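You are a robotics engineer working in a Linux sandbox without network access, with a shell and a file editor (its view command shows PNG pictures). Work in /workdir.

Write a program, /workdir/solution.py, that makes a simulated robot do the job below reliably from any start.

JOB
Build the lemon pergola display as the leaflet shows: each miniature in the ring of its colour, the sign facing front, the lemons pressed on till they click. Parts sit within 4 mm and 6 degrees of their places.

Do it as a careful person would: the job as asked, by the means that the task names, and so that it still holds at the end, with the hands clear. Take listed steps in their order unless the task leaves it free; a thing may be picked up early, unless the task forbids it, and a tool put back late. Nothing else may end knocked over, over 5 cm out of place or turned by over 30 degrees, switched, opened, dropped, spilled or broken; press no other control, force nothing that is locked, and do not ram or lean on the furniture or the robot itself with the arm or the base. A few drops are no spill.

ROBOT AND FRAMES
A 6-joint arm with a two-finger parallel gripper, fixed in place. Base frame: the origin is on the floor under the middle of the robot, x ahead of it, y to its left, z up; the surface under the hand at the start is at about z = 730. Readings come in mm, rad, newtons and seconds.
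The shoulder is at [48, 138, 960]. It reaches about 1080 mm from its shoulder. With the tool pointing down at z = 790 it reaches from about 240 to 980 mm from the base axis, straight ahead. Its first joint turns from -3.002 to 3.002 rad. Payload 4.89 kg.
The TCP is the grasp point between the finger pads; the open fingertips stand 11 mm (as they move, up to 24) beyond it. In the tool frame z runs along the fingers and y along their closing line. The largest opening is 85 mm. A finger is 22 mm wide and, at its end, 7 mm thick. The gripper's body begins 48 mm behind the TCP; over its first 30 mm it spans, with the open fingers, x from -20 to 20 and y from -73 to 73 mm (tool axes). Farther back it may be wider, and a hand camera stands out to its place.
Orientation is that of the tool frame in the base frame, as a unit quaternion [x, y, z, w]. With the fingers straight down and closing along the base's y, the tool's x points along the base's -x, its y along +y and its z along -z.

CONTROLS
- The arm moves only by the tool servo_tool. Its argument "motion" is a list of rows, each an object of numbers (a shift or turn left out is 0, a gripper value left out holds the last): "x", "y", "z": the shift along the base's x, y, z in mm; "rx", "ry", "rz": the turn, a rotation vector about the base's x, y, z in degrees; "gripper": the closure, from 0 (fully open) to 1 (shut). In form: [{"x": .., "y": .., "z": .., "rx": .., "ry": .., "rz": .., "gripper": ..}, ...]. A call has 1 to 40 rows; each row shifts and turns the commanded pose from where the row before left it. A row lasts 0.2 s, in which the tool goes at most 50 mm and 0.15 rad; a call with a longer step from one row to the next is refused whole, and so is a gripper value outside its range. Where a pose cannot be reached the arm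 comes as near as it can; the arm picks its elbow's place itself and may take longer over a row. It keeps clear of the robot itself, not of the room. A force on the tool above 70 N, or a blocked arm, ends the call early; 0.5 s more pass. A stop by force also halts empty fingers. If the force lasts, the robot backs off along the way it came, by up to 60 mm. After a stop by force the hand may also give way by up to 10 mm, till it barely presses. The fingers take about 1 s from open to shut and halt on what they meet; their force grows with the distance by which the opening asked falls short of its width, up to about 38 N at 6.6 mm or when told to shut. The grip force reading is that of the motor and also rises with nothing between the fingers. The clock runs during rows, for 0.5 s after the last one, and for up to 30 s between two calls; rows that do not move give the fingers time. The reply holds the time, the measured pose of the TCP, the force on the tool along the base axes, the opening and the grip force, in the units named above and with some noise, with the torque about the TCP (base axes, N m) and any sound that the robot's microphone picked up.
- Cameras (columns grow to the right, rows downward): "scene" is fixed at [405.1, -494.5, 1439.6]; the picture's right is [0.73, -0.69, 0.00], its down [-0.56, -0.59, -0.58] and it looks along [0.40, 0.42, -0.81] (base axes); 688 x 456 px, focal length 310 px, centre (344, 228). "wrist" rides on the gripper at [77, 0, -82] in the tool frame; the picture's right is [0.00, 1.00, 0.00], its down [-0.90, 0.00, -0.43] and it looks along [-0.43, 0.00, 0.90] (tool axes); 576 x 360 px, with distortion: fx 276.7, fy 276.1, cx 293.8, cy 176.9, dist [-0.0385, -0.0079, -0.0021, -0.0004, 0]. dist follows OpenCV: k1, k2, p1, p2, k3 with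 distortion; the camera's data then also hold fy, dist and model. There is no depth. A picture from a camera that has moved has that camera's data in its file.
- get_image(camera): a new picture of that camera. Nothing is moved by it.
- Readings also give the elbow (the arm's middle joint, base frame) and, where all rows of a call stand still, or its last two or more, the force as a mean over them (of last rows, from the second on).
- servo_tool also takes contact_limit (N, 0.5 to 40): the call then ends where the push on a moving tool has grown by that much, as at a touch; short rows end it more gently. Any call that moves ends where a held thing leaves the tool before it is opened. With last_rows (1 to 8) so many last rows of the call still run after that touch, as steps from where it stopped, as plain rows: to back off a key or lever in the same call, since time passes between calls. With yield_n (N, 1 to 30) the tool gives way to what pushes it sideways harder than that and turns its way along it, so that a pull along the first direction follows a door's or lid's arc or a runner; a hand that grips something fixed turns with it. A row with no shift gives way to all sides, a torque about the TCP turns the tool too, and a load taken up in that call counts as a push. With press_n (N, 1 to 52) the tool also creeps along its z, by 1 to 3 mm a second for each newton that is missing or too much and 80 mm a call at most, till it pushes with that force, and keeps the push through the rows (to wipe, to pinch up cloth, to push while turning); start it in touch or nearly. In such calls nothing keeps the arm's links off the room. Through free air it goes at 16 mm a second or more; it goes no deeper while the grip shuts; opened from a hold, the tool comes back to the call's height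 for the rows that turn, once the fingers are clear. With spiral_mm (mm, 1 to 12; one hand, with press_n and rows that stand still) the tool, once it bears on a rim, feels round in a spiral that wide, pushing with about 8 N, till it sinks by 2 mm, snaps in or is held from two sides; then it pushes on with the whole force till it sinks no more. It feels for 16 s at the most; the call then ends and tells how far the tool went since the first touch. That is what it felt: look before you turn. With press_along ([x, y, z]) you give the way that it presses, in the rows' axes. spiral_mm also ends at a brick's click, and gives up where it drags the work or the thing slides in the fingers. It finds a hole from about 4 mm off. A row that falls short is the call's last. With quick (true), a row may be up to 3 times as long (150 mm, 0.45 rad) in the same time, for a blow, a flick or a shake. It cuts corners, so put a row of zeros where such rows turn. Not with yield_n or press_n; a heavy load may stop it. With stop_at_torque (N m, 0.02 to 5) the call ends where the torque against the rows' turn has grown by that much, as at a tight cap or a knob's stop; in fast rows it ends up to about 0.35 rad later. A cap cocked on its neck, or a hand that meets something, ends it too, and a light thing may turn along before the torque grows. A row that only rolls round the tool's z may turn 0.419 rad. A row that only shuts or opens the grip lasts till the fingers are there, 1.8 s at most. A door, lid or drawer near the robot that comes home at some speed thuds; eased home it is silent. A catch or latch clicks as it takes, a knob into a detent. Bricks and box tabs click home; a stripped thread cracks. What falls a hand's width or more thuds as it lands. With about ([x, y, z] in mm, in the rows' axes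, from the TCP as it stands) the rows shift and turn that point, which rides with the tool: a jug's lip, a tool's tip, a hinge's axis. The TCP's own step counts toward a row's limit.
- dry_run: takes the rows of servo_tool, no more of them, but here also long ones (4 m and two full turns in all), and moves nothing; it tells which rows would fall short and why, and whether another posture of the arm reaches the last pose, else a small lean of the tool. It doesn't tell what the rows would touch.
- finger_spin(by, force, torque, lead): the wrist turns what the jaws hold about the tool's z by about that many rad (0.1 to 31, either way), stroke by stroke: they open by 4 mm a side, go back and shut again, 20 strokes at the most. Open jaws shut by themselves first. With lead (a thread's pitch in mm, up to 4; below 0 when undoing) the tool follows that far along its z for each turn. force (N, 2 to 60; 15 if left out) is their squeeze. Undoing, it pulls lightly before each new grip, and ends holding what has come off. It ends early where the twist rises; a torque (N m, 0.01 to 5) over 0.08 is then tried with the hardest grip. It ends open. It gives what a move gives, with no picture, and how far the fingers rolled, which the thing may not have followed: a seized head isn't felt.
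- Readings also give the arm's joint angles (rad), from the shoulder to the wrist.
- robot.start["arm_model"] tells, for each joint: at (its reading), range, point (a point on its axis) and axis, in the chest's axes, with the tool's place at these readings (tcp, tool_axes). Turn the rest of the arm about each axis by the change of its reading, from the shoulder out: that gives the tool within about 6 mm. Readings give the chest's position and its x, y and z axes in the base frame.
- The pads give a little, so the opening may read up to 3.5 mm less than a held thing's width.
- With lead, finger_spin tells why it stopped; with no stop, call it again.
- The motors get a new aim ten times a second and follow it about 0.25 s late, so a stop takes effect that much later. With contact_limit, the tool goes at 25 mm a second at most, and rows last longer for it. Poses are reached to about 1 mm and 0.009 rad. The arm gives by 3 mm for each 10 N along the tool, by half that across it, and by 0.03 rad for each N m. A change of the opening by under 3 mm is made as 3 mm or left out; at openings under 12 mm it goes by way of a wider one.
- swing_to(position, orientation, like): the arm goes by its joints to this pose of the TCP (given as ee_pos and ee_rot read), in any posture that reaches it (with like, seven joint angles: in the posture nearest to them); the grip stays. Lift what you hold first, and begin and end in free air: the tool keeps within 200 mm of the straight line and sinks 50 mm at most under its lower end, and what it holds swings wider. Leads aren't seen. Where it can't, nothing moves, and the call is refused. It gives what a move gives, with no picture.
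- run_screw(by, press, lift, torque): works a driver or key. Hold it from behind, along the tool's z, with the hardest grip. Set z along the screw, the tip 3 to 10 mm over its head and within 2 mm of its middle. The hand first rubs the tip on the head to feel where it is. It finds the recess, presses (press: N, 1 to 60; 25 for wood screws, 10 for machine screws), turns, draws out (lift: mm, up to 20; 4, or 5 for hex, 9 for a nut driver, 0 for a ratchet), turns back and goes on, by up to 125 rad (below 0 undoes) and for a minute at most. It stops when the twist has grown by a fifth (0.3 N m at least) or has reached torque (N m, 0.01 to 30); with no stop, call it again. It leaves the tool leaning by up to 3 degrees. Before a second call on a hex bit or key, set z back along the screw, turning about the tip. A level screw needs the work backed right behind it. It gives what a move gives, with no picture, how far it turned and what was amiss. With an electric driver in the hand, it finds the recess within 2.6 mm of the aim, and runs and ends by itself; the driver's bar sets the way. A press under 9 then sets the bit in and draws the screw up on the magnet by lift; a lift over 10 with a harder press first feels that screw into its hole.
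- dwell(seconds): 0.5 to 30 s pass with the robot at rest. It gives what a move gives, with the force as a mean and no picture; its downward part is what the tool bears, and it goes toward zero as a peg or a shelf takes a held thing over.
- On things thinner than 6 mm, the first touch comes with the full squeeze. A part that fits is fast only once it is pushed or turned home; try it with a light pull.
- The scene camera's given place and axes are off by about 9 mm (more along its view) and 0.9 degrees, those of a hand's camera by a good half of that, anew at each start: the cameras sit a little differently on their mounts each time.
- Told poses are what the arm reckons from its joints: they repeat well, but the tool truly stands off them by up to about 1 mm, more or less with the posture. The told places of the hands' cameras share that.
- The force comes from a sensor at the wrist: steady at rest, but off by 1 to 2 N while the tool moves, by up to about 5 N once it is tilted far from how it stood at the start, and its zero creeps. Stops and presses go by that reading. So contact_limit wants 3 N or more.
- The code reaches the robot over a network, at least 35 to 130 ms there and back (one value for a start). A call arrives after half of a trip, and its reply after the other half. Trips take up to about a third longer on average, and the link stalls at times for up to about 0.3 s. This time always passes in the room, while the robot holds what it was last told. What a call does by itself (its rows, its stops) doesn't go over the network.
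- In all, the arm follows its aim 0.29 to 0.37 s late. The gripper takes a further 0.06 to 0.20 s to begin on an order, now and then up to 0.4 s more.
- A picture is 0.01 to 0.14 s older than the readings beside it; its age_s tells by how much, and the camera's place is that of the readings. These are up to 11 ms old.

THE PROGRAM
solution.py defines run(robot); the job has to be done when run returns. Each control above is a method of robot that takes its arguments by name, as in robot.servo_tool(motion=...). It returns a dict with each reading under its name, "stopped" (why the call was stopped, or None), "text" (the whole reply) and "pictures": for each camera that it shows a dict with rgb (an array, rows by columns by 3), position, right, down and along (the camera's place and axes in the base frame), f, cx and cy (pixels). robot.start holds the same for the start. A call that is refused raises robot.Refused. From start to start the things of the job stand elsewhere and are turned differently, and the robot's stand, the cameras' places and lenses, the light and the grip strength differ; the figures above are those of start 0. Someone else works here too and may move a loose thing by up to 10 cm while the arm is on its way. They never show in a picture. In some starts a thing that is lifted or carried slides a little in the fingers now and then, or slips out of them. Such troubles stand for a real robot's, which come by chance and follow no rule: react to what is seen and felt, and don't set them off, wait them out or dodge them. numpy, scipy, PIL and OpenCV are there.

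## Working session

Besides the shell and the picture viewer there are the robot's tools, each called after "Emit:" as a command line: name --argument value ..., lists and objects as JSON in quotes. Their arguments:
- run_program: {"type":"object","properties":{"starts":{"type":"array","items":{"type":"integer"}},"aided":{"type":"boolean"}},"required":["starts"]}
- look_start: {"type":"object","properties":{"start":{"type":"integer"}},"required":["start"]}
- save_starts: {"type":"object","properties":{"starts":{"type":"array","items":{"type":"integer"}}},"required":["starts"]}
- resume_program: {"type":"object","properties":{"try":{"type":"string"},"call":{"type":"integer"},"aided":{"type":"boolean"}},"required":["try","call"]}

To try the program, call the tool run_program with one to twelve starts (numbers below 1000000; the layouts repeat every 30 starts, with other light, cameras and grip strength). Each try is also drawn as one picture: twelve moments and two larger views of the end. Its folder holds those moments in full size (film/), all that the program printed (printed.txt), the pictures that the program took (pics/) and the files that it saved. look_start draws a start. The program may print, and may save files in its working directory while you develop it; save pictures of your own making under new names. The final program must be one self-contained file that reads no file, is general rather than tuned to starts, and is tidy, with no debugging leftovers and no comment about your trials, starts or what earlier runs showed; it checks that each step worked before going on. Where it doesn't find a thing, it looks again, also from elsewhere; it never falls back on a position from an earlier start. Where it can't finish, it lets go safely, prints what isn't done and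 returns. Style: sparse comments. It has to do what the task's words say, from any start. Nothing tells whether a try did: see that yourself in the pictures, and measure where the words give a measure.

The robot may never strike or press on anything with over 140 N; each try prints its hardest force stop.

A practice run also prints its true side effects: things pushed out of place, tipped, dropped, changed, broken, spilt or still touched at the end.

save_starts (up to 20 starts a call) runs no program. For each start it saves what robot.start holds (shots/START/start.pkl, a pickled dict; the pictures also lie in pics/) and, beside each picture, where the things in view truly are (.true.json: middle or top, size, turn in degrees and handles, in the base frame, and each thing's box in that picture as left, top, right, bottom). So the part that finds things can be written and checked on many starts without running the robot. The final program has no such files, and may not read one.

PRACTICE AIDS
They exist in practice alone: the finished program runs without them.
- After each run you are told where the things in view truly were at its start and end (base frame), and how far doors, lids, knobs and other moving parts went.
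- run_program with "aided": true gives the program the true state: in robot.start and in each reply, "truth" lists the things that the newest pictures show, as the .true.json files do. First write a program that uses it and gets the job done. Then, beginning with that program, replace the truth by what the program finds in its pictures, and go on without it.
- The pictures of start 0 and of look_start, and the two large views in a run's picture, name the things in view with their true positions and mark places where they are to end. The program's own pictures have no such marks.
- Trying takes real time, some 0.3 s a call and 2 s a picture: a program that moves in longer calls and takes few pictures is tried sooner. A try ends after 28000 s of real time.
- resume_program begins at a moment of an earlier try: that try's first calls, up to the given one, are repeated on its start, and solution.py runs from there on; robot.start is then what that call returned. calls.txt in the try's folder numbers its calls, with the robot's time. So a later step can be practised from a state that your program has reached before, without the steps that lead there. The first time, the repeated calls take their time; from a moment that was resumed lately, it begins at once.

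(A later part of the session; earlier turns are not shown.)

```bash
cd /workdir && cat src/e_arm.py src/f_plan.py
```

```text
# ---------------------------------------------------------------- the arm

class Kinematics:
    """The six joints of the arm, in the posture that it starts in: elbow up, wrist not flipped."""

    def __init__(self, start):
        model = start["arm_model"]
        real = [0, 1, 3, 4, 5, 6]
        points = np.array(model["point"])[real] + start["chest position"]
        axes = np.array(model["axis"])[real]
        self.limits = np.array(model["range"])[real]
        self.base = points[0]
        self.upper, self.fore = (norm(np.cross(points[k + 1] - points[k], axes[1])) for k in (1, 2))
        self.aside = (points[4] - points[0]) @ axes[1]
        self.wrist = (points[4] - points[5]) @ axes[4]
        self.hand = (np.array(model["tcp"]) + start["chest position"] - points[4]) @ axes[5]

    def solve(self, T):
        """The joint angles for a tool pose, or None."""
        x, z = T[:3, 0], T[:3, 2]
        centre = T[:3, 3] - self.hand * z - self.base
        if norm(centre[:2]) < self.aside + 60:
            return None
        pan = np.arctan2(centre[1], centre[0]) - np.arcsin(self.aside / norm(centre[:2]))
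        out, left = np.array([np.cos(pan), np.sin(pan), 0]), np.array([-np.sin(pan), np.cos(pan), 0])
        back = unit(np.cross(left, z))
        joint = centre + self.wrist * back
        r, h = joint @ out, joint[2]
        cosine = (r * r + h * h - self.upper ** 2 - self.fore ** 2) / (2 * self.upper * self.fore)
        if abs(cosine) > 1:
            return None
        elbow = np.arccos(cosine)
        lift = np.arctan2(r, h) - np.arctan2(self.fore * np.sin(elbow), self.upper + self.fore * cosine)
        nod = lift + elbow + np.pi / 2 - (np.arctan2(-back @ out, -back[2]) + np.pi / 2) % (2 * np.pi) + np.pi / 2
        q = np.array([pan, lift, elbow, nod, np.arccos(np.clip(left @ z, -1, 1)),
                      np.arctan2(np.cross(back, x) @ z, back @ x)])
        spare = np.minimum(q - self.limits[:, 0], self.limits[:, 1] - q)
        return q if (spare > [0.1, 0.1, 0.2, 0.1, 0.05, 0.06]).all() and q[4] > 0.22 else None

    def chain(self, q):
        """The elbow, the three joints of the wrist and the tool's pose."""
        out, left = np.array([np.cos(q[0]), np.sin(q[0]), 0]), np.array([-np.sin(q[0]), np.cos(q[0]), 0])

        def along(a):
            return np.sin(a) * out + np.cos(a) * Z

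        elbow = self.base + self.upper * along(q[1])
        first = elbow + self.fore * along(q[1] + q[2])
        back = -along(q[1] + q[2] - q[3] + np.pi / 2)
        second = first + self.aside * left
        third = second - self.wrist * back
        z = np.cos(q[4]) * left + np.sin(q[4]) * np.cross(back, left)
        x = np.cos(q[5]) * back + np.sin(q[5]) * np.cross(z, back)
        T = shift(*third + self.hand * z)
        T[:3, :3] = np.c_[x, np.cross(z, x), z]
        return elbow, first, second, third, T

    def spheres(self, q):
        """Centres and radii of spheres that cover the forearm and the wrist."""
        elbow, first, second, third, T = self.chain(q)
        z = T[:3, 2]
        links = [(elbow, first, 50, 9), (first - 0.16 * (second - first), second, 52, 5),
                 (second - 0.2 * (third - second), third, 48, 4), (third - 25 * z, third + 80 * z, 45, 4)]
        return (np.vstack([np.linspace(a, b, n) for a, b, _, n in links]),
                np.concatenate([np.full(n, r) for _, _, r, n in links]))


class Arm:
    """Moves the tool and keeps the last readings and the commanded pose."""

    def __init__(self, robot):
        self.robot = robot
        self.kin = Kinematics(robot.start)
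        self.mount, self.white = np.eye(4), 220.0
        self.clicks = 0
        self.note(robot.start)
        self.aim = self.pose.copy()

    def note(self, reply):
        self.reply = reply
        self.pose = placed(twist(np.r_[0, 0, 0, Rotation.from_quat(reply["ee_rot"]).as_rotvec()]), reply["ee_pos"])
        self.opening = reply["gripper_width"]
        heard = " ".join(row for row in reply["text"].splitlines() if row.startswith("heard"))
        self.clicks += "snap" in heard or "click" in heard

    def path(self, start, goal, step=45.0):
        """Poses along the straight line to the goal, turning the way that the joints allow."""
        a, b = self.kin.solve(start), self.kin.solve(goal)
        way = goal[:3, 3] - start[:3, 3]
        spin = rotvec(goal @ inv(start))
        by_joints = a is not None and b is not None and (norm(spin) > 0.6 or abs(b[5] - a[5]) > 2)
        n = int(norm(way) / step + 0.999) or 1
        while True:
            poses = []
            for t in np.arange(1, n) / n:
                R = self.kin.chain(a + t * (b - a))[4] if by_joints else twist(np.r_[0, 0, 0, t * spin]) @ start
                poses.append(placed(R, start[:3, 3] + t * way))
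            poses.append(goal)
            widest = max(norm(rotvec(q @ inv(p))) for p, q in zip([start] + poses, poses))
            if widest < 0.145 or n > 150:
                return poses
            n = max(n + 1, int(n * widest / 0.145))

    def send(self, poses, opening=None, **options):
        """Runs through the poses; tells whether the tool got to the last one unstopped."""
        for k in range(0, len(poses), 40):
            rows, last = [], self.aim
            for T in poses[k:k + 40]:
                step = np.r_[T[:3, 3] - last[:3, 3], np.degrees(rotvec(T @ inv(last)))]
                rows.append(dict(zip(("x", "y", "z", "rx", "ry", "rz"), step.tolist())))
                last = T
            if opening is not None:
                rows[0]["gripper"] = float(np.clip(1 - opening / 85, 0, 1))
            try:
                self.note(self.robot.servo_tool(motion=rows, **options))
            except self.robot.Refused as refusal:
                raise Trouble(f"a move was refused ({refusal})") from refusal
            if self.reply["stopped"] or (norm(self.pose[:3, 3] - last[:3, 3]) > 12 and norm(self.reply["force"]) < 9):
                way = [self.aim] + poses[k:k + 40]
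                way = [placed(b, p) for a, b in zip(way, way[1:]) for p in np.linspace(a[:3, 3], b[:3, 3], 30)]
                on_line = min(way, key=lambda T: norm((T - self.pose)[:3, 3]))
                self.aim = on_line if "row's line" in self.reply["text"] else self.pose.copy()
                if 'as much as was asked' not in str(self.reply['stopped']): note('STOP', self.reply["stopped"], self.reply["force"], (self.pose - last)[:3, 3], [l for l in self.reply['text'].split('\n')[9:] if not l.startswith(('chest', 'joints allow', 'elbow'))])  # DEV
                return False
            self.aim = last
        return True

    def go(self, goal, step=45.0, opening=None, **options):
        return self.send(self.path(self.aim, goal, step), opening, **options)

    def resync(self):
        """Counts further moves from where the tool really is."""
        self.aim = self.pose.copy()

    def creep(self, goal, point, tolerance=0.35):
        """Shifts the tool until a point that rides with it stands where it would at the goal."""
        for _ in range(4):
            miss = apply(goal, point) - apply(self.pose, point)
            note('   creep', miss, 1000 * rotvec(self.pose @ inv(goal)))  # DEV
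            if norm(miss[:2]) < tolerance and abs(miss[2]) < 1.2:
                return
            self.go(shift(*miss * (0.8 if norm(miss) < 2 else 1)) @ self.aim, 2.0, contact_limit=5)

    def push(self, force, depth):
        """Goes down until the push has grown by so much."""
        return self.go(shift(z=-depth) @ self.aim, 1.5 if force < 10 else 2.5, contact_limit=force)

    def ease(self):
        """Takes a lasting downward push off the tool."""
        if self.reply["force"][2] > 7:
            self.go(shift(z=self.pose[2, 3] - self.aim[2, 3]) @ self.aim, 3)

    def grip(self, opening):
        self.note(self.robot.servo_tool(motion=[{"gripper": float(np.clip(1 - opening / 85, 0, 1))}]))

    def look(self):
        picture = self.robot.get_image(camera="wrist")["pictures"]["wrist"]
        return View(picture, self.pose, self.opening, self.mount, self.white)


def camera_pose(target, distance, yaw, lean):
    """The tool pose whose camera looks at the target from that far, leaning from the vertical towards yaw."""
    R = downward(yaw, lean - 25.5)
    sight = apply(turn(Z, yaw) @ turn(Y, -lean), -Z)
    return placed(R, np.asarray(target) - distance * sight - apply(R, CAMERA_AT))


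# ---------------------------------------------------------------- holds and places

class Hold:
    """A way to hold a part: the fingertips reach depth past the point, the pads are width apart."""

    def __init__(self, cost, point, R, depth, width, spare):
        self.cost, self.width, self.opening = cost, width, round(width + spare)
        self.tool = placed(R, np.add(point, (depth - fingertip(width)) * R[:3, 2]))


@lru_cache(maxsize=None)
def holds_for(shape, quarter=0):
    """The holds for a part, best first; a bar may lie some quarter turns from upright."""
    holds = []
    for (spare, extra), pitch in product(((14, 0), (7, 3)), range(-135, 136, 15)):
        cost, R, slant = extra + abs(pitch) / 15, downward(0, pitch), np.radians(abs(pitch))
        if shape is BOTTLE:
            if abs(pitch) <= 60:
                holds.append(Hold(cost, (0, 0, 95), R, 14 - abs(pitch) / 8, 17.7, spare))
            if abs(pitch) >= 30:
                holds.append(Hold(cost - 0.5, (0, 0, 48), R, 7, 30, spare))
        elif shape is POST:
            if abs(pitch) <= 60:
                holds.append(Hold(cost, (0, 0, 138), R, 17, 13.5, spare))
            if abs(pitch) >= 30:
                holds.append(Hold(cost, (0, 0, 100), R, (4.8 - 11 * abs(np.cos(slant))) / np.sin(slant), 13.5, spare))
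        elif shape is LEMON:
            holds.append(Hold(extra + abs(pitch) / 60 + 0.7 * (pitch < 0), (0, 0, 20), R, 7, 29.8, spare))
        elif abs(pitch) <= 45:
            lying = shift(*shape.middle) @ turn(X, -90 * quarter)
            width, height = shape.size[1:][::(-1) ** quarter]
            ends = [x for x in (70, -70, 110, -110) if abs(x) < shape.size[0] / 2 - 12]
            for x, side, shallow in product([0, 12, -12, 25, -25, 45, -45] + ends, (0, 180), (0, 3.5)):
                low = max(2.2 - height / 2, height / 2 - 13.4) + shallow
                point = (x * np.cos(np.radians(side)), 0, low + 11 * np.sin(slant))
                best = -12 if shape is RAFTER else 0
                if low < height / 2 - 3:
                    holds.append(Hold(cost + abs(x - best) / 20 + shallow / 2, apply(lying, point),
                                      lying @ turn(Z, side) @ R, 0, width, spare))
    if shape is LEMON:
        # Skewed holds serve only to fetch a lemon out of a corner.
        for skew, pitch in product(range(0, 360, 15), range(-30, 31, 15)):
            R = downward(0, 90) @ turn(Z, skew) @ turn(Y, pitch)
            cost = 16 + abs(pitch) / 15 + 2 * abs(np.sin(np.radians(2 * skew)))
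            holds.append(Hold(cost, shape.middle, R, 4.5, np.ptp(shape.skin @ R[:3, 1]), 9))
    return sorted(holds, key=lambda hold: hold.cost)


def quarter_of(thing):
    """How many quarter turns about its length a flat-faced part lies from upright."""
    if isinstance(thing.shape, Turned):
        return 0
    return round(heading(thing.pose[2, 2:0:-1]) / 90) % 4


def rolled(shape, T, degrees):
    return T @ shift(*shape.middle) @ turn(X, degrees) @ shift(*-shape.middle)


def settled(thing):
    """The thing once it has tipped onto its nearest face."""
    shape, T = thing.shape, thing.pose
    if isinstance(shape, Block):
        flat = rolled(shape, T, 90 * quarter_of(thing) - heading(T[2, 2:0:-1]))
        T = shift(z=apply(T, shape.skin)[:, 2].min() - apply(flat, shape.skin)[:, 2].min()) @ flat
    return Thing(shape, T, thing.colour)


def variants(shape, T):
    """The poses in which a part looks the same as at T."""
    if isinstance(shape, Turned):
        level = heading(T[2, :2]) if abs(T[2, 2]) < 0.9 else 0
        return [T @ turn(Z, level + a) for a in range(0, 360, 15)]
    return [T] if shape is SIGN else [T, T @ turn(Z, 180)]


def nearest_variant(shape, T, like):
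    if isinstance(shape, Turned):
        return placed(swing(like[:3, 2], T[:3, 2]) @ like, T[:3, 3])
    return min(variants(shape, T), key=lambda V: norm(rotvec(V @ inv(like))))


def spanning(a, b, drop):
    """The level pose midway between two points, its x running from one to the other."""
    return shift(*(a + b) / 2 - drop * Z) @ turn(Z, heading(b - a))


class Site:
    """A place in the display: its part, its pose on the plinth, how far the part sinks in, and what it rests on."""

    def __init__(self, shape, x, y, z, sink, colour=None, on=(), yaw=0):
        self.shape, self.colour, self.sink, self.on = shape, colour, sink, on
        self.plan, self.part = shift(x, y, z) @ turn(Z, yaw), None
        self.clicked = self.doubtful = False

    def pose(self, plinth):
        """Where the part belongs, given how the parts under it really stand."""
        T = plinth @ self.plan
        points = []
        for site in self.on:
            nominal, actual = plinth @ site.plan, site.part.pose
            if site.shape is POST:
                points.append(apply(actual, (0, 0, 180)))
            else:
                points.append(apply(nearest_variant(BEAM, actual, nominal), (self.plan[0, 3], 0, 0)))
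        if not points:
            return T
        if len(points) == 2:
            T = spanning(*points, 0)
        return placed(T, np.r_[np.mean(points, 0)[:2], (plinth @ self.plan)[2, 3]])

    def __str__(self):
        x, y = self.plan[:2, 3]
        return f"{Thing(self.shape, self.plan, self.colour)} at ({x:.0f}, {y:.0f}) on the plinth"


POST_SINK, SIGN_SINK, LEMON_SINK = 22.0, 10.0, 12.7


def sites_in_order(colours):
    """The places of all parts, in the order of the leaflet."""
    shoulder = 157.2 - POST_SINK
    bottles = [Site(BOTTLE, x, y, -8, 8, colour) for (x, y), colour in zip(RINGS, colours)]
    posts = [Site(POST, x, y, -POST_SINK, POST_SINK) for x, y in HOLES]
    beams = [Site(BEAM, 0, HOLES[k][1], shoulder + 7.8, 30, on=posts[k:k + 2]) for k in (0, 2)]
    rafters = [Site(RAFTER, x, 0, shoulder + 11.9, 12, on=beams, yaw=90) for x in NOTCHES]
    lemons = [Site(LEMON, x, y, 186 - POST_SINK - LEMON_SINK, LEMON_SINK, on=[beams[y > 0]]) for x, y in HOLES]
    return bottles + [Site(SIGN, 0, SLOT_Y, -SIGN_SINK, SIGN_SINK)] + posts + beams + rafters + lemons
```

```bash
cd /workdir && cat src/g_bench.py src/z_dev.py mk.py
```

```text
# ---------------------------------------------------------------- moving and looking

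# Spots to look at from high above, counted from the plinth, and how far to lean.
SWEEP = [(-40, -200, 12), (-40, -370, 12), (150, -380, 28), (150, -200, 28), (170, 30, 32), (140, 230, 28),
         (140, 420, 28), (-60, 420, 12), (-60, 230, 12)]


class Bench:
    """What is known of the bench, and the ways to move and look about on it."""

    def __init__(self, robot):
        self.arm = Arm(robot)
        self.fixtures, self.loose, self.sites, self.misses = (), [], [], []
        self.plinth = self.held = self.hold = self.origin = self.view = None
        self.sweeps = 0

    def built(self):
        return [self.plinth] + [site.part for site in self.sites if site.part]

    def standing(self, *without):
        """The boxes of all things on the table."""
        return boxes_of(t for t in [*self.fixtures[1:], *self.built(), *self.loose] if t not in without)

    def obstacles(self, *without):
        table, leaflet = self.fixtures[:2]
        return self.standing(*without) + table.boxes + moved(table.pose, ROOM) + [(B, h + 8) for B, h in leaflet.boxes]

    def clearance(self, T, opening, boxes, load=None):
        """The room around the arm, the hand and its load at a pose; below zero where it can't be taken."""
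        q = self.arm.kin.solve(T)
        if q is None:
            return -99.0
        centres, radii = self.arm.kin.spheres(q)
        body = apply(T, hand_skin(85)[2][0][::7])
        room = min((distances(boxes, centres) - radii).min() - 10,
                   (norm(body[:, None] - centres[:9], axis=2) - radii[:9]).min() + 10)
        for points, margin in hand_skin(round(opening)) + ([] if load is None else [(load, 0)]):
            if room > 0:
                room = min(room, gap(boxes, apply(T, points)) - margin)
        return room

    def load(self):
        return self.held and apply(self.held.pose, self.held.shape.skin[::3])

    def raised(self, T, z):
        """The pose lifted to z, and drawn in towards the shoulder as far as the reach needs."""
        T = placed(T, np.r_[T[:2, 3], max(z, T[2, 3])])
        inward = unit((self.arm.kin.base - T[:3, 3]) * [1, 1, 0])
        poses = (shift(*inward * d) @ T for d in range(0, 330, 15))
        return next((P for P in poses if self.arm.kin.solve(shift(*-8 * inward) @ P) is not None), T)

    def routes(self, start, goal):
        """Ways to try, as lists of stops: straight, over the top, and with a swing aside at either end."""
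        top, base = max(start[2, 3], goal[2, 3]), self.arm.kin.base
        if norm((goal - start)[:2, 3]) > 200:
            tallest = max([apply(t.pose, t.shape.skin)[:, 2].max() for t in self.loose], default=0)
            hang = 25 if self.held is None else start[2, 3] - apply(start, self.load())[:, 2].min()
            top = max(top, tallest + hang + 20)
        if top < min(start[2, 3], goal[2, 3]) + 60 or norm((goal - start)[:2, 3]) <= 200:
            yield [goal]
        for pans in ((0, 0), (0, 12), (12, 0), (12, 12), (-12, 0), (0, -12)):
            out, back = (self.raised(shift(*base) @ turn(Z, pan) @ shift(*-base) @ T, T[2, 3] + 30) if pan else T
                         for pan, T in zip(pans, (start, goal)))
            for z in top + np.array([0, 40, 90, 150, 220]):
                a, b = self.raised(out, z), self.raised(back, z)
                yield [out, a, b, back, goal]
                inner = self.raised(placed(downward(), self.plinth.pose[:3, 3] * [0.6, 1, 1]), z)
                yield [out, a, inner, b, back, goal]

    def travel(self, goal, opening=None):
        """Takes the hand to a pose by a way that is clear of everything known."""
        start, boxes, load = self.arm.aim, self.obstacles(), self.load()
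        width = max(self.arm.opening, opening or 0)
        ends = [(T, self.clearance(T, width, boxes, load)) for T in (start, goal)]
        legs = {}

        def spare(poses):
            """How much of the room that it should have a way keeps."""
            joints = [self.arm.kin.solve(T) for T in poses]
            if any(q is None for q in joints[1:]):
                return 0
            if np.abs(np.diff([q for q in joints if q is not None], axis=0)).max(initial=0) > 0.7:
                return 0
            least = 1
            for T in poses[1:]:
                need = min([22] + [min(room - 2, 5) + 0.12 * (norm((T - E)[:2, 3]) + 80 * norm(rotvec(T @ inv(E))))
                                   for E, room in ends])
                least = min(least, 1 - (need - self.clearance(T, width, boxes, load)) / max(need, 1))
                if least < 0.3:
                    break
            return least

        def leg(a, b):
            key = a.tobytes() + b.tobytes()
            if key not in legs:
                poses = self.arm.path(a, b, 30 if self.held else 40)
                legs[key] = spare([a] + poses), poses + [b] * 2
            return legs[key]

        for care in (1, 0.6, 0.3):
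            for stops in self.routes(start, goal):
                pairs = [(a, b) for a, b in zip([start] + stops, stops) if not np.allclose(a, b, atol=1e-3)]
                if all(leg(a, b)[0] >= care for a, b in pairs):
                    if care < 1: note('tight way', care)  # DEV
                    if not self.arm.send([T for a, b in pairs for T in leg(a, b)[1]][:-2], opening):
                        raise Trouble(f"the arm was stopped on its way ({self.arm.reply['stopped']})")
                    return
        raise Trouble("there is no clear way for the arm")

    def look(self):
        self.view = self.arm.look()
        return self.view

    def look_at(self, thing, earlier=(), distance=190):
        """Takes a near picture of a thing, from another side than the earlier views."""
        shape, target = thing.shape, thing.middle
        points = apply(thing.pose, shape.skin[::len(shape.skin) // 25 + 1])
        corners = apply(thing.pose, shape.middle + skin([(np.eye(4), shape.size / 2 + 6)], 999))
        now, boxes, blockers = self.arm.kin.solve(self.arm.aim), self.obstacles(), self.standing(thing)
        side = unit(np.cross(Z, thing.pose[:3, 0]))
        camera, options = inv(self.view.tool) @ self.view.pose, []
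        for yaw, pitch, aside, far in product(range(0, 360, 30), (-15, 5, 25, 45), (0, -0.5, 0.5), (1, 1.3, 1.7)):
            R = downward(yaw, pitch)
            sight = (R @ camera)[:3, :3] @ unit(np.array([aside, -0.12, 1]))
            T = placed(R, target - far * distance * sight - apply(R, camera[:3, 3]))
            q = self.arm.kin.solve(T)
            if q is not None:
                apart = min([angle(sight, target - view.eye) for view in earlier], default=90)
                edge_on = 6 * max(0, 0.5 - abs(sight @ side)) if isinstance(shape, Block) else 0
                options.append((0.25 * np.abs(q - now).max() if now is not None else 0, max(0, 45 - apart) / 12,
                                1.5 * far, abs(angle(sight, -Z) - 33) / 25, 0.3 * abs(aside), edge_on, T))
        best = (np.inf, None)
        for *costs, T in sorted(options, key=lambda o: sum(o[:-1])):
            if sum(costs) >= best[0]:
                break
            view = self.view.moved_to(T)
            cost = sum(costs) + 4 * (1 - view.sees(points, blockers).mean()) + 3 * (1 - view.sees(corners).mean())
            if cost < best[0] and self.clearance(T, 85, boxes) > 25:
                best = cost, T
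        if best[1] is None:
            raise Trouble(f"the {thing} can't be looked at")
        self.travel(best[1], 85)
        return self.look()

    def aim_at(self, target, height, lean, yaw=0):
        """A pose that looks at the target from a height, leaning more where the reach is short."""
        for more in range(0, 41, 4):
            way = yaw if more == 0 else heading(target - self.arm.kin.base) * min(1, more / 12)
            T = camera_pose(target, height / np.cos(np.radians(lean + more)), way, lean + more)
            if self.arm.kin.solve(shift(x=10) @ T) is not None:
                return T
        return None

    def fly(self, T):
        if self.fixtures:
            self.travel(T, 85)
        elif not self.arm.go(T, opening=85):
            raise Trouble("the arm was stopped on its way")

    def sweep(self, centre, offsets):
        """Pictures of the whole bench, from high above it."""
        views = []
        for dx, dy, lean in offsets:
            T = self.aim_at(centre + [dx, dy, 0], 335, lean)
            if T is not None and (not self.fixtures or self.clearance(T, 85, self.obstacles()) > 20):
                self.fly(T)
                views.append(self.look())
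        return views

    def settle_in(self):
        """Finds the plinth, calibrates the camera on it, and looks over the bench."""
        ahead = np.array([690.0, -60.0, TABLE_Z])
        for dx, dy in ((0, 0), (-60, -150), (-60, 150), (100, 0)):
            self.fly(self.aim_at(ahead + [dx, dy, 0], 420, 20))
            views = [self.look()]
            T, merit = find_plinth(views[0], TABLE_Z + PLINTH_HEIGHT)
            if merit > 0.55:
                break
        else:
            raise Trouble("the plinth is not to be seen")
        for distance, yaw, lean in ((230, 0, 8), (260, 0, 45), (220, -75, 20), (220, 75, 20)):
            P = camera_pose(T[:3, 3], distance, yaw, lean)
            if self.arm.kin.solve(P) is not None:
                self.fly(P)
                views.append(self.look())
        self.arm.mount, T = calibrate(views, T, self.arm.mount)
        self.arm.white = np.median([sample(v.rgb, v.project(apply(T, [line((-80, 50, 0), (80, 50, 0))[0]])))[0]
                                    for v in views[1:]], (0, 1))
        self.fly(placed(downward(), np.r_[T[:2, 3] - [80, 0], T[2, 3] + 240]))
        views += self.sweep(T[:3, 3] - PLINTH_HEIGHT * Z, SWEEP)
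        shown = [v for v in views if support(PLINTH, T, [v])[1] > 100]
        self.arm.mount, T = calibrate(shown, T, self.arm.mount)
        for view in views:
            view.adjust(self.arm.mount, self.arm.white)
        self.plinth = Thing(PLINTH, T)
        self.sites = sites_in_order(ring_colours(views[1:5], T))
        self.fixtures = find_fixtures(views, T[:3, 3], T[2, 3] - PLINTH_HEIGHT)
        self.loose = find_parts(self.wanted(), views, self.fixtures, self.built())
        note('settled', self.arm.mount[:3, 3], T[:3, 3], heading(T[:, 0]), len(self.loose), [s.colour for s in self.sites[:5]])  # DEV

    def wanted(self):
        return [(site.shape, site.colour) for site in self.sites if not site.part]

    def survey(self):
        """Looks over the whole bench again, since things are not where they were."""
        table, old = self.fixtures[0].pose, self.plinth.pose
        self.sweeps += 1
        jog = np.array([(0, 0, 0), (30, 45, 8), (-30, -25, -5)][self.sweeps % 3])
        views = self.sweep(apply(table, (190, 0, 0)), np.array([(0, 0, 8), (0, -90, 16)] + SWEEP + [(0, 90, 16)]) + jog)
        self.shift_display(find_plinth_again(views, old, moved(inv(old), boxes_of(self.built()[1:]))))
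        with suppress(Trouble):
            self.fixtures = find_fixtures(views, self.plinth.pose[:3, 3], table[2, 3])
        self.loose = find_parts(self.wanted(), views, self.fixtures, self.built(), self.loose, self.misses)
        note('surveyed', len(self.loose), len(self.wanted()), (self.plinth.pose - old)[:3, 3], things=self.loose, views=views)  # DEV

    def shift_display(self, plinth):
        change = plinth @ inv(self.plinth.pose)
        for thing in self.built():
            thing.pose = change @ thing.pose


def ring_colours(views, plinth):
    """The colour of each ring on the plinth."""
    misses = []
    for x, y in RINGS:
        points = apply(plinth, circle(x, y, 0, 19, 24)[0])
        pixels = np.vstack([sample(v.log, v.project(points)[None])[0][v.sees(points)] for v in views])
        hue = cv2.cvtColor(np.exp(np.median(pixels, 0))[None, None], cv2.COLOR_RGB2HSV)[0, 0, 0]
        misses.append([abs((hue - TINTS[colour][0] + 180) % 360 - 180) for colour in COLOURS])
    return [COLOURS[k] for k in linear_sum_assignment(np.square(misses))[1]]




# ------- dev harness
import pickle, time, traceback, os
LOG = []
class Proxy:
    def __init__(self, robot, calls=0):
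        self.r, self.start, self.Refused, self.calls = robot, robot.start, robot.Refused, calls
    def __getattr__(self, name):
        f = getattr(self.r, name)
        def call(**k):
            out = f(**k); self.calls += 1
            if 't' in out: NOW[0] = out['t']
            for l in out['text'].split('\n'):
                if any(w in l for w in ('sound', 'heard', 'click', 'thud')) and name != 'get_image': note('SOUND', l)
            return out
        return call
NOW = [0.0]; ROBOT = [None]
def fmt(x):
    if isinstance(x, (float, np.floating)): return f'{x:.2f}'
    if isinstance(x, (np.ndarray, list, tuple)): return '[' + ' '.join(f'{v:.1f}' if isinstance(v, (float, np.floating)) and not isinstance(x, tuple) else fmt(v) for v in x) + ']'
    return str(x)
def note(*a, things=(), views=()):
    text = f'{ROBOT[0].calls:4d} {NOW[0]:6.1f} ' + ' '.join(fmt(x) for x in a)
    open('log.txt', 'a').write(text + '\n')
    if views: LOG.append((text, [(t.shape.name, t.pose.copy(), t.colour) for t in things], [v.call for v in views]))
SHOTS = {}
def _look(self):
    picture = self.robot.get_image(camera="wrist")["pictures"]["wrist"]
    v = View(picture, self.pose, self.opening, self.mount, self.white); v.call = self.robot.calls
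    SHOTS[v.call] = ({k: x for k, x in picture.items() if k != 'rgb'}, self.pose.copy(), self.opening)
    return v
Arm.look = _look
Arm.error = lambda self: ((self.pose - self.aim)[:3, 3], 1000 * rotvec(self.pose @ inv(self.aim)))
SH = {s.name: s for s in (PLINTH, BEAM, RAFTER, SIGN, BOTTLE, POST, LEMON, TABLE, LEAFLET, RACK_TRAY, RAIL_TRAY, DISPLAY)}
def pack(t): return t and (t.shape.name, t.pose.copy(), t.colour)
def unpack(t): return t and Thing(SH[t[0]], t[1], t[2])
CK = {}
def checkpoint(b):
    CK[ROBOT[0].calls] = dict(fixtures=[pack(t) for t in b.fixtures], loose=[pack(t) for t in b.loose], plinth=pack(b.plinth), parts=[pack(s.part) for s in b.sites],
        colours=[s.colour for s in b.sites[:5]], mount=b.arm.mount, white=b.arm.white, aim=b.arm.aim.copy(), model=b.arm.kin.__dict__.copy(), last=(b.arm.pose.copy(), b.arm.opening))
    note('--- checkpoint', sum(bool(s.part) for s in b.sites), 'cpu', time.process_time()); dump(b)
def dump(b):
    pickle.dump(dict(log=LOG, shots=SHOTS, ck=CK, mount=b.arm.mount, white=b.arm.white), open('dump.pkl', 'wb'))
def restore(b, c):
    b.fixtures = tuple(map(unpack, c['fixtures'])); b.loose = list(map(unpack, c['loose'])); b.plinth = unpack(c['plinth'])
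    b.sites = sites_in_order(c['colours'])
    for s, p in zip(b.sites, c['parts']): s.part = unpack(p); s.clicked = bool(p) and s.shape is LEMON
    b.arm.mount, b.arm.white = c['mount'], c['white']
_run = run
def run(robot):
    ROBOT[0] = robot = Proxy(robot)
    builders = []
    init, settle = Builder.__init__, Builder.settle_in
    def _init(self, r):
        if RESUME:
            c = pickle.load(open(f'/workdir/runs/{RESUME[0]}/dump.pkl', 'rb'))['ck'][RESUME[1]]
            Kinematics.__init__ = lambda k, s: k.__dict__.update(c['model'])
            if 'ee_pos' not in r.start:
                r.start = dict(r.start, ee_pos=c['last'][0][:3, 3], ee_rot=Rotation.from_matrix(c['last'][0][:3, :3]).as_quat(), gripper_width=c['last'][1])
            def _settle(self):
                restore(self, c); robot.calls = RESUME[2]; self.arm.note(robot.dwell(seconds=0.5)); self.arm.resync(); self.look()
            Builder.settle_in = _settle
        init(self, r); builders.append(self)
    Builder.__init__ = _init
    try:
        _run(robot)
    except Exception:
        note('CRASH', traceback.format_exc()[-700:]); print(traceback.format_exc()[-200:])
    finally:
        Builder.__init__, Builder.settle_in = init, settle
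        if builders: dump(builders[0])
    print('calls', robot.calls, 'cpu', round(time.process_time()))
"""mk.py [final | RUN CALL]"""
import sys,glob,re
lib=''.join(open(f).read() for f in sorted(glob.glob('/workdir/src/[a-y]_*.py')))
if sys.argv[1:]==['final']:
    out=''.join(l for l in lib.splitlines(True) if '# DEV' not in l)
else:
    res=(sys.argv[1],int(sys.argv[2]),int(sys.argv[-1])) if len(sys.argv)>2 else None
    out=lib+open('/workdir/src/z_dev.py').read()+f'RESUME = {res!r}\n'
compile(out,'solution.py','exec');open('/workdir/solution.py','w').write(out);print(len(out.splitlines()),'lines')
```

```bash
cd /workdir && sed -n 1,270p src/h_build.py
```

```text
# ---------------------------------------------------------------- handling

BACK, LIFT = 65.0, 40.0
# Where to feel for a part's place, along the finger pads and across them.
JOGS = [(0, 0), (0, 0), (2.3, 0), (-2.3, 0), (0, 1.2), (0, -1.2), (4.6, 0), (-4.6, 0)]


def between_pads(shape, T):
    """A part's pose in the tool frame, once the closing pads have centred it and turned it flat against them."""
    if shape is LEMON:
        R = np.eye(4)
    elif isinstance(shape, Turned):
        R = swing(T[:3, 2], T[:3, 2] * [1, 0, 1])
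    else:
        face = T[:3, 1 + np.abs(T[1, 1:3]).argmax()]
        R = swing(face, Y * np.sign(face[1]))
    T = shift(z=15) @ R @ shift(z=-15) @ T
    return shift(y=-apply(T, shape.middle)[1]) @ T


def starts_for(thing, askew):
    """The poses, with their costs, that a part may be taken for: closing fingers turn a bar that they meet askew."""
    if isinstance(thing.shape, Turned):
        return [(0, T) for T in variants(thing.shape, thing.pose)]
    return [(abs(a) / 5, rolled(thing.shape, thing.pose, a)) for a in range(-askew, askew + 1, 7)]


class Handler(Bench):
    """Takes parts up and puts them down."""

    def inspect(self, thing):
        """Looks at a loose part from two sides and updates it and its neighbours; gives the views."""
        views = [self.look_at(thing)]
        views.append(self.look_at(thing, views))
        z, blockers = self.fixtures[0].pose[2, 3], self.standing(thing)
        place = shift(*thing.middle[:2], z) @ turn(Z, heading(thing.pose[:, 2 if thing.shape is LEMON else 0]))
        under = boxes_of([*self.fixtures[2:], self.plinth])
        rivals = [Thing(thing.shape, T) for T in ways_to_rest(thing.shape, place, under)]
        seen, merit = identify([thing] + rivals, views, blockers, 7.0, True)
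        note('inspect', thing, seen.middle, seen.middle - thing.middle, 'tilt', angle(seen.pose[:3, 2], Z), 'merit', merit, things=[seen], views=views)  # DEV
        if merit < thing.shape.likely:
            self.misses.append(copy.copy(thing))
            raise Trouble(f"the {thing} is not where it was")
        thing.pose = seen.pose
        for other in self.neighbours(thing, 50):
            blockers = self.standing(other)
            seen = refit(other, views, blockers, 3.0, 0.5)
            if merit_of(seen, views, blockers) > max(other.shape.likely, merit_of(other, views, blockers) + 0.05):
                other.pose = seen.pose
        return views

    def neighbours(self, thing, reach):
        gaps = [(gap(t.boxes, apply(thing.pose, thing.shape.skin), reach), t) for t in self.loose if t is not thing]
        return [t for room, t in sorted(gaps, key=lambda g: g[0]) if room < reach]

    def lying_on(self, thing):
        """The loose parts that a thing would take along when it is lifted."""
        above = np.vstack([apply(shift(z=z) @ thing.pose, thing.shape.skin) for z in (8, 16, 24)])
        return [t for t in self.neighbours(thing, 20) if gap(t.boxes, above) < -2 and t.middle[2] > thing.middle[2]]

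    def best_pose(self, choices, opening, boxes, rise, bound):
        """Of choices (cost, tool pose), the cheapest at which the hand can come, grip and leave."""
        options, now = [], self.arm.kin.solve(self.arm.aim)
        for cost, T in choices:
            cost += (angle(T[:3, 2], -Z) / 30) ** 2
            q = self.arm.kin.solve(T) if cost < bound else None
            if q is not None:
                wrist = 0.1 * abs(q[5]) + (0 if now is None else 0.05 * abs(q[5] - now[5]))
                options.append((cost + wrist + 3 * (abs(q[5]) > 2.85), T))
        best = (bound, None)
        for cost, T in sorted(options, key=lambda o: o[0]):
            if cost >= best[0]:
                break
            ways = (shift(z=rise) @ T, T @ shift(z=-BACK), shift(z=6) @ T, T @ shift(z=-25), shift(z=rise / 2) @ T)
            reached = all(self.arm.kin.solve(P) is not None for P in ways[:2])
            room = np.inf if reached and self.clearance(T, opening, boxes) > 0.7 else 0
            for P in ways:
                if room > 1:
                    room = min(room, self.clearance(P, opening, boxes))
            if room > 1 and cost + max(0, 16 / room - 2) < best[0]:
                best = cost + max(0, 16 / room - 2), T
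        return best

    def effort(self, thing, boxes, bound=30.0):
        """The cost of the easiest way to take a part from among the boxes."""
        starts = starts_for(thing, 35)
        for hold in holds_for(thing.shape, quarter_of(thing)):
            if hold.cost < bound:
                tools = [(cost + hold.cost, T @ hold.tool) for cost, T in starts]
                bound = self.best_pose(tools, hold.opening, boxes, LIFT, bound)[0]
        return bound

    def plan(self, thing, goals, rise, askew=14, bound=30.0, later=()):
        """The best way to take a part to one of the goals: (cost, hold, pose to pick, pose to place), or None.

        The hand has to keep clear of the boxes in later, too, at the goal.
        """
        boxes, starts, best = self.obstacles(thing), starts_for(thing, askew), None
        for hold in holds_for(thing.shape, quarter_of(thing)):
            if hold.cost >= bound:
                break
            first, pick = self.best_pose([(cost, T @ hold.tool) for cost, T in starts], hold.opening, boxes, LIFT,
                                         bound - hold.cost)
            if pick is not None:
                second, place = self.best_pose([(0, T @ hold.tool) for T in goals], hold.opening, boxes + list(later),
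                                               rise, bound - hold.cost - first)
                if place is not None:
                    bound = hold.cost + first + second
                    best = bound, hold, pick, place
        return best

    def pick(self, thing, hold, T, views):
        """Grips a part with the tool at T and lifts it."""
        arm = self.arm
        arm.grip(hold.opening)
        self.travel(T @ shift(z=-BACK))
        arm.resync()
        view, blockers = self.look(), self.standing(thing)
        seen = refit(thing, views + [view], blockers, doubt=0.3)
        merit = merit_of(seen, [view], blockers)
        note('hover', seen.middle - thing.middle, 'merit', merit, things=[seen], views=[view])  # DEV
        if merit < 0.7 * thing.shape.likely:
            raise Trouble(f"the {thing} is not where it was")
        T, thing.pose = shift(*seen.middle - thing.middle) @ T, seen.pose
        near = T @ shift(z=8 - BACK)
        arm.send(arm.path(arm.aim, near, 8) + arm.path(near, T, 5), contact_limit=6)
        if apply(inv(T), arm.pose[:3, 3])[2] < -3.5:
            arm.go(T @ shift(z=-BACK), 10)
            raise Trouble(f"the fingers met something on their way to the {thing}")
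        arm.grip(0)
        note('shut', arm.opening, arm.reply["force"], (arm.pose - T)[:3, 3])  # DEV
        if not 0.6 * hold.width < arm.opening < hold.width + 7.5:
            arm.grip(max(hold.opening, arm.opening + 8))
            arm.go(T @ shift(z=-BACK), 10)
            raise Trouble(f"the fingers did not close on the {thing}")
        self.loose.remove(thing)
        self.held = Thing(thing.shape, between_pads(thing.shape, inv(arm.pose) @ thing.pose), thing.colour)
        self.hold, self.origin = hold, self.in_hand().pose
        if not arm.go(shift(z=LIFT) @ arm.aim, 5, contact_limit=30):
            raise Trouble(f"the {thing} did not come away")

    def in_hand(self):
        """The held part, in the base frame."""
        return Thing(self.held.shape, self.arm.pose @ self.held.pose, self.held.colour)

    def holding(self):
        return self.held is not None and self.arm.opening > 0.55 * self.hold.width

    def sight(self, T):
        """Finds how the part sits in the fingers, from pictures at T and beside it; gives them."""
        boxes, views = self.obstacles(), []
        asides = [shift(x, y, 8) @ T for x, y in product((-9, 9), repeat=2)]
        for pose in (max(asides, key=lambda P: self.clearance(P, self.arm.opening, boxes, self.load())), T):
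            self.travel(pose)
            if not self.holding():
                raise Trouble(f"the {self.held} has slipped out")
            views.append(self.look())
        view = copy.copy(views[1])
        view.twin = views[0]
        part, pads = self.in_hand(), self.arm.pose @ shift(z=15)
        pads = placed(swing(pads[:3, 2], np.cross(pads[:3, 1], np.cross(pads[:3, 1], Z))) @ pads, pads[:3, 3])
        # One picture tells little about depth, so it must speak clearly for a slide that is not straight down.
        fits = []
        for doubt, level, down, swivel in ((0, 0.15, 0.02, 0.001), (0.05, 0.1, 3, 0.06), (0.17, 3, 3, 0.06)):
            T, merit = fit(part.shape, part.pose, [view], (level, 0.25, down, 0.004, swivel, 0.004), 10 * (down > 1),
                           self.standing(), pads)
            fits.append((merit - doubt, T))
            note('in hand', doubt, (inv(pads) @ T @ inv(part.pose) @ pads)[:3, 3], np.degrees(rotvec(inv(pads) @ T @ inv(part.pose) @ pads)), 'merit', merit, things=[Thing(part.shape, T), part], views=views)  # DEV
        self.held.pose = inv(self.arm.pose) @ max(fits, key=lambda f: f[0])[1]
        return views

    def release(self):
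        """Opens the fingers and draws them back; gives the part as it was let go."""
        self.arm.ease()
        part = self.in_hand()
        self.arm.grip(max(self.hold.opening, self.arm.opening + 7))
        self.held = None
        self.arm.go(self.arm.aim @ shift(z=-BACK), 10)
        return part

    def set_down(self, goal):
        """Puts the held part down at a pose, as a loose part."""
        self.sight(shift(z=LIFT) @ goal @ inv(self.held.pose))
        T = goal @ inv(self.held.pose)
        self.arm.creep(shift(z=25) @ T, self.held.pose[:3, 3])
        self.arm.push(4, 27.5)
        note('set down', self.arm.pose[2, 3] - T[2, 3])  # DEV
        self.loose.append(settled(self.release()))

    def free_places(self, thing, R):
        """Poses with the turn R, at any heading, on bare stretches of the table and the trays; handiest first."""
        shape, places = thing.shape, []
        points = apply(R, skin([(np.eye(4), shape.size / 2)], 20))
        for ground in (self.fixtures[0], *self.fixtures[2:]):
            B, half = ground.boxes[0]
            others = [b for b in self.obstacles(thing) if b[0][2, 3] + b[1][2] > B[2, 3] + half[2] + 2]
            far = [min(half[0], 380 - half[0]), half[1]]
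            edge = 45 if shape is LEMON and ground.shape is TABLE else 12
            for x, y, yaw in product(*[np.arange(-h, f, 35) for h, f in zip(half, far)], range(0, 180, 30)):
                T = shift(x, y, half[2] - points[:, 2].min()) @ turn(Z, yaw)
                flat = apply(T, points)[:, :2]
                reach = norm((B @ T)[:2, 3] - self.arm.kin.base[:2])
                if 420 < reach < 880 and (flat > edge - half[:2]).all() and (flat < np.subtract(far, edge)).all():
                    room = gap(others, apply(B @ T, points), 60)
                    if room > 12:
                        apart = min(norm((B @ T - self.plinth.pose)[:2, 3]), 350)
                        places.append((abs(reach - 640) / 10 - room - apart / 5, B @ T))
        return [T @ turn(Z, yaw) @ R @ shift(*-shape.middle)
                for _, T in sorted(places, key=lambda p: p[0])[:30] for yaw in (0, 180)]


# ---------------------------------------------------------------- building

class Builder(Handler):
    """Puts the parts in their places, in the order of the leaflet."""

    trouble = "a part would not stay in its place"

    def track(self, views):
        """Follows the plinth, and the parts on it, in views that show it."""
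        blockers = self.standing(self.plinth) + (self.in_hand().boxes if self.held else [])
        T, merit = fit(PLINTH, self.plinth.pose, views, (3, 3, 1, 0, 0, 0.02), 5, blockers)
        count = support(PLINTH, T, views, blockers)[1]
        note('  track', (T - self.plinth.pose)[:3, 3], heading(T[:, 0]) - heading(self.plinth.pose[:, 0]), (merit, count), things=[Thing(PLINTH, T)], views=views)  # DEV
        if count > 60:
            if merit < 0.45:
                raise Trouble("the plinth is not where it was")
            self.shift_display(T)

    def target(self, site):
        """The tool pose that puts the held part in its place."""
        goal = nearest_variant(site.shape, site.pose(self.plinth.pose), self.in_hand().pose)
        return goal @ inv(self.held.pose)

    def insert(self, site, attempt):
        """Lets the held part down into its place; tells whether it went in. Later attempts feel about for it."""
        arm, shape = self.arm, site.shape
        self.travel(shift(z=site.sink + 12) @ self.target(site))
        self.track([self.look()])
        T, foot, clicks = self.target(site), self.held.pose[:3, 3].copy(), arm.clicks
        along = unit(np.cross(T[:3, 1], Z))
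        T = shift(*JOGS[attempt] @ np.array([along, np.cross(Z, along)])) @ T
        arm.creep(shift(z=site.sink + 3) @ T, foot)

        def high():
            return (apply(arm.pose, foot) - apply(T, foot))[2]

        def entered():
            return high() < site.sink - 2

        def seated():
            return arm.clicks > clicks if shape is LEMON else high() < (1.8 if shape is BOTTLE else 3.2)

        arm.push(5, site.sink + 10)
        note('lowered', 'high', high(), (apply(arm.pose, foot) - apply(T, foot))[:2], arm.reply["force"], arm.reply["wrist_torque"])  # DEV
        if not seated() and shape is not RAFTER and (entered() or shape in (BOTTLE, POST)):
            arm.push(11, high() + 10)
            note('pushed', 'high', high(), (apply(arm.pose, foot) - apply(T, foot))[:2], arm.reply["force"], arm.reply["wrist_torque"])  # DEV
        if not seated() and entered() and (isinstance(shape, Turned) or (attempt >= 2 and shape is not RAFTER)):
            arm.push(26 if shape in (BOTTLE, POST) else 18, high() + 15)
            note('pushed hard', 'high', high(), (apply(arm.pose, foot) - apply(T, foot))[:2], arm.reply["force"], arm.reply["wrist_torque"])  # DEV
        if shape is LEMON and not seated() and high() < 6:
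            # It may be let go for a harder press only if it really is on the pin.
            part = refit(self.in_hand(), [self.look()], self.standing(), 6.0, 0.5)
            return norm(part.pose[:3, 3] - apply(T, foot) - 2 * Z) < 4.5
        return seated() or (shape is BOTTLE and high() < 5)

    def put(self, site, place):
        """Carries the held part over its place and works it in."""
        top = max(apply(t.pose, t.shape.skin)[:, 2].max() for t in self.built())
```

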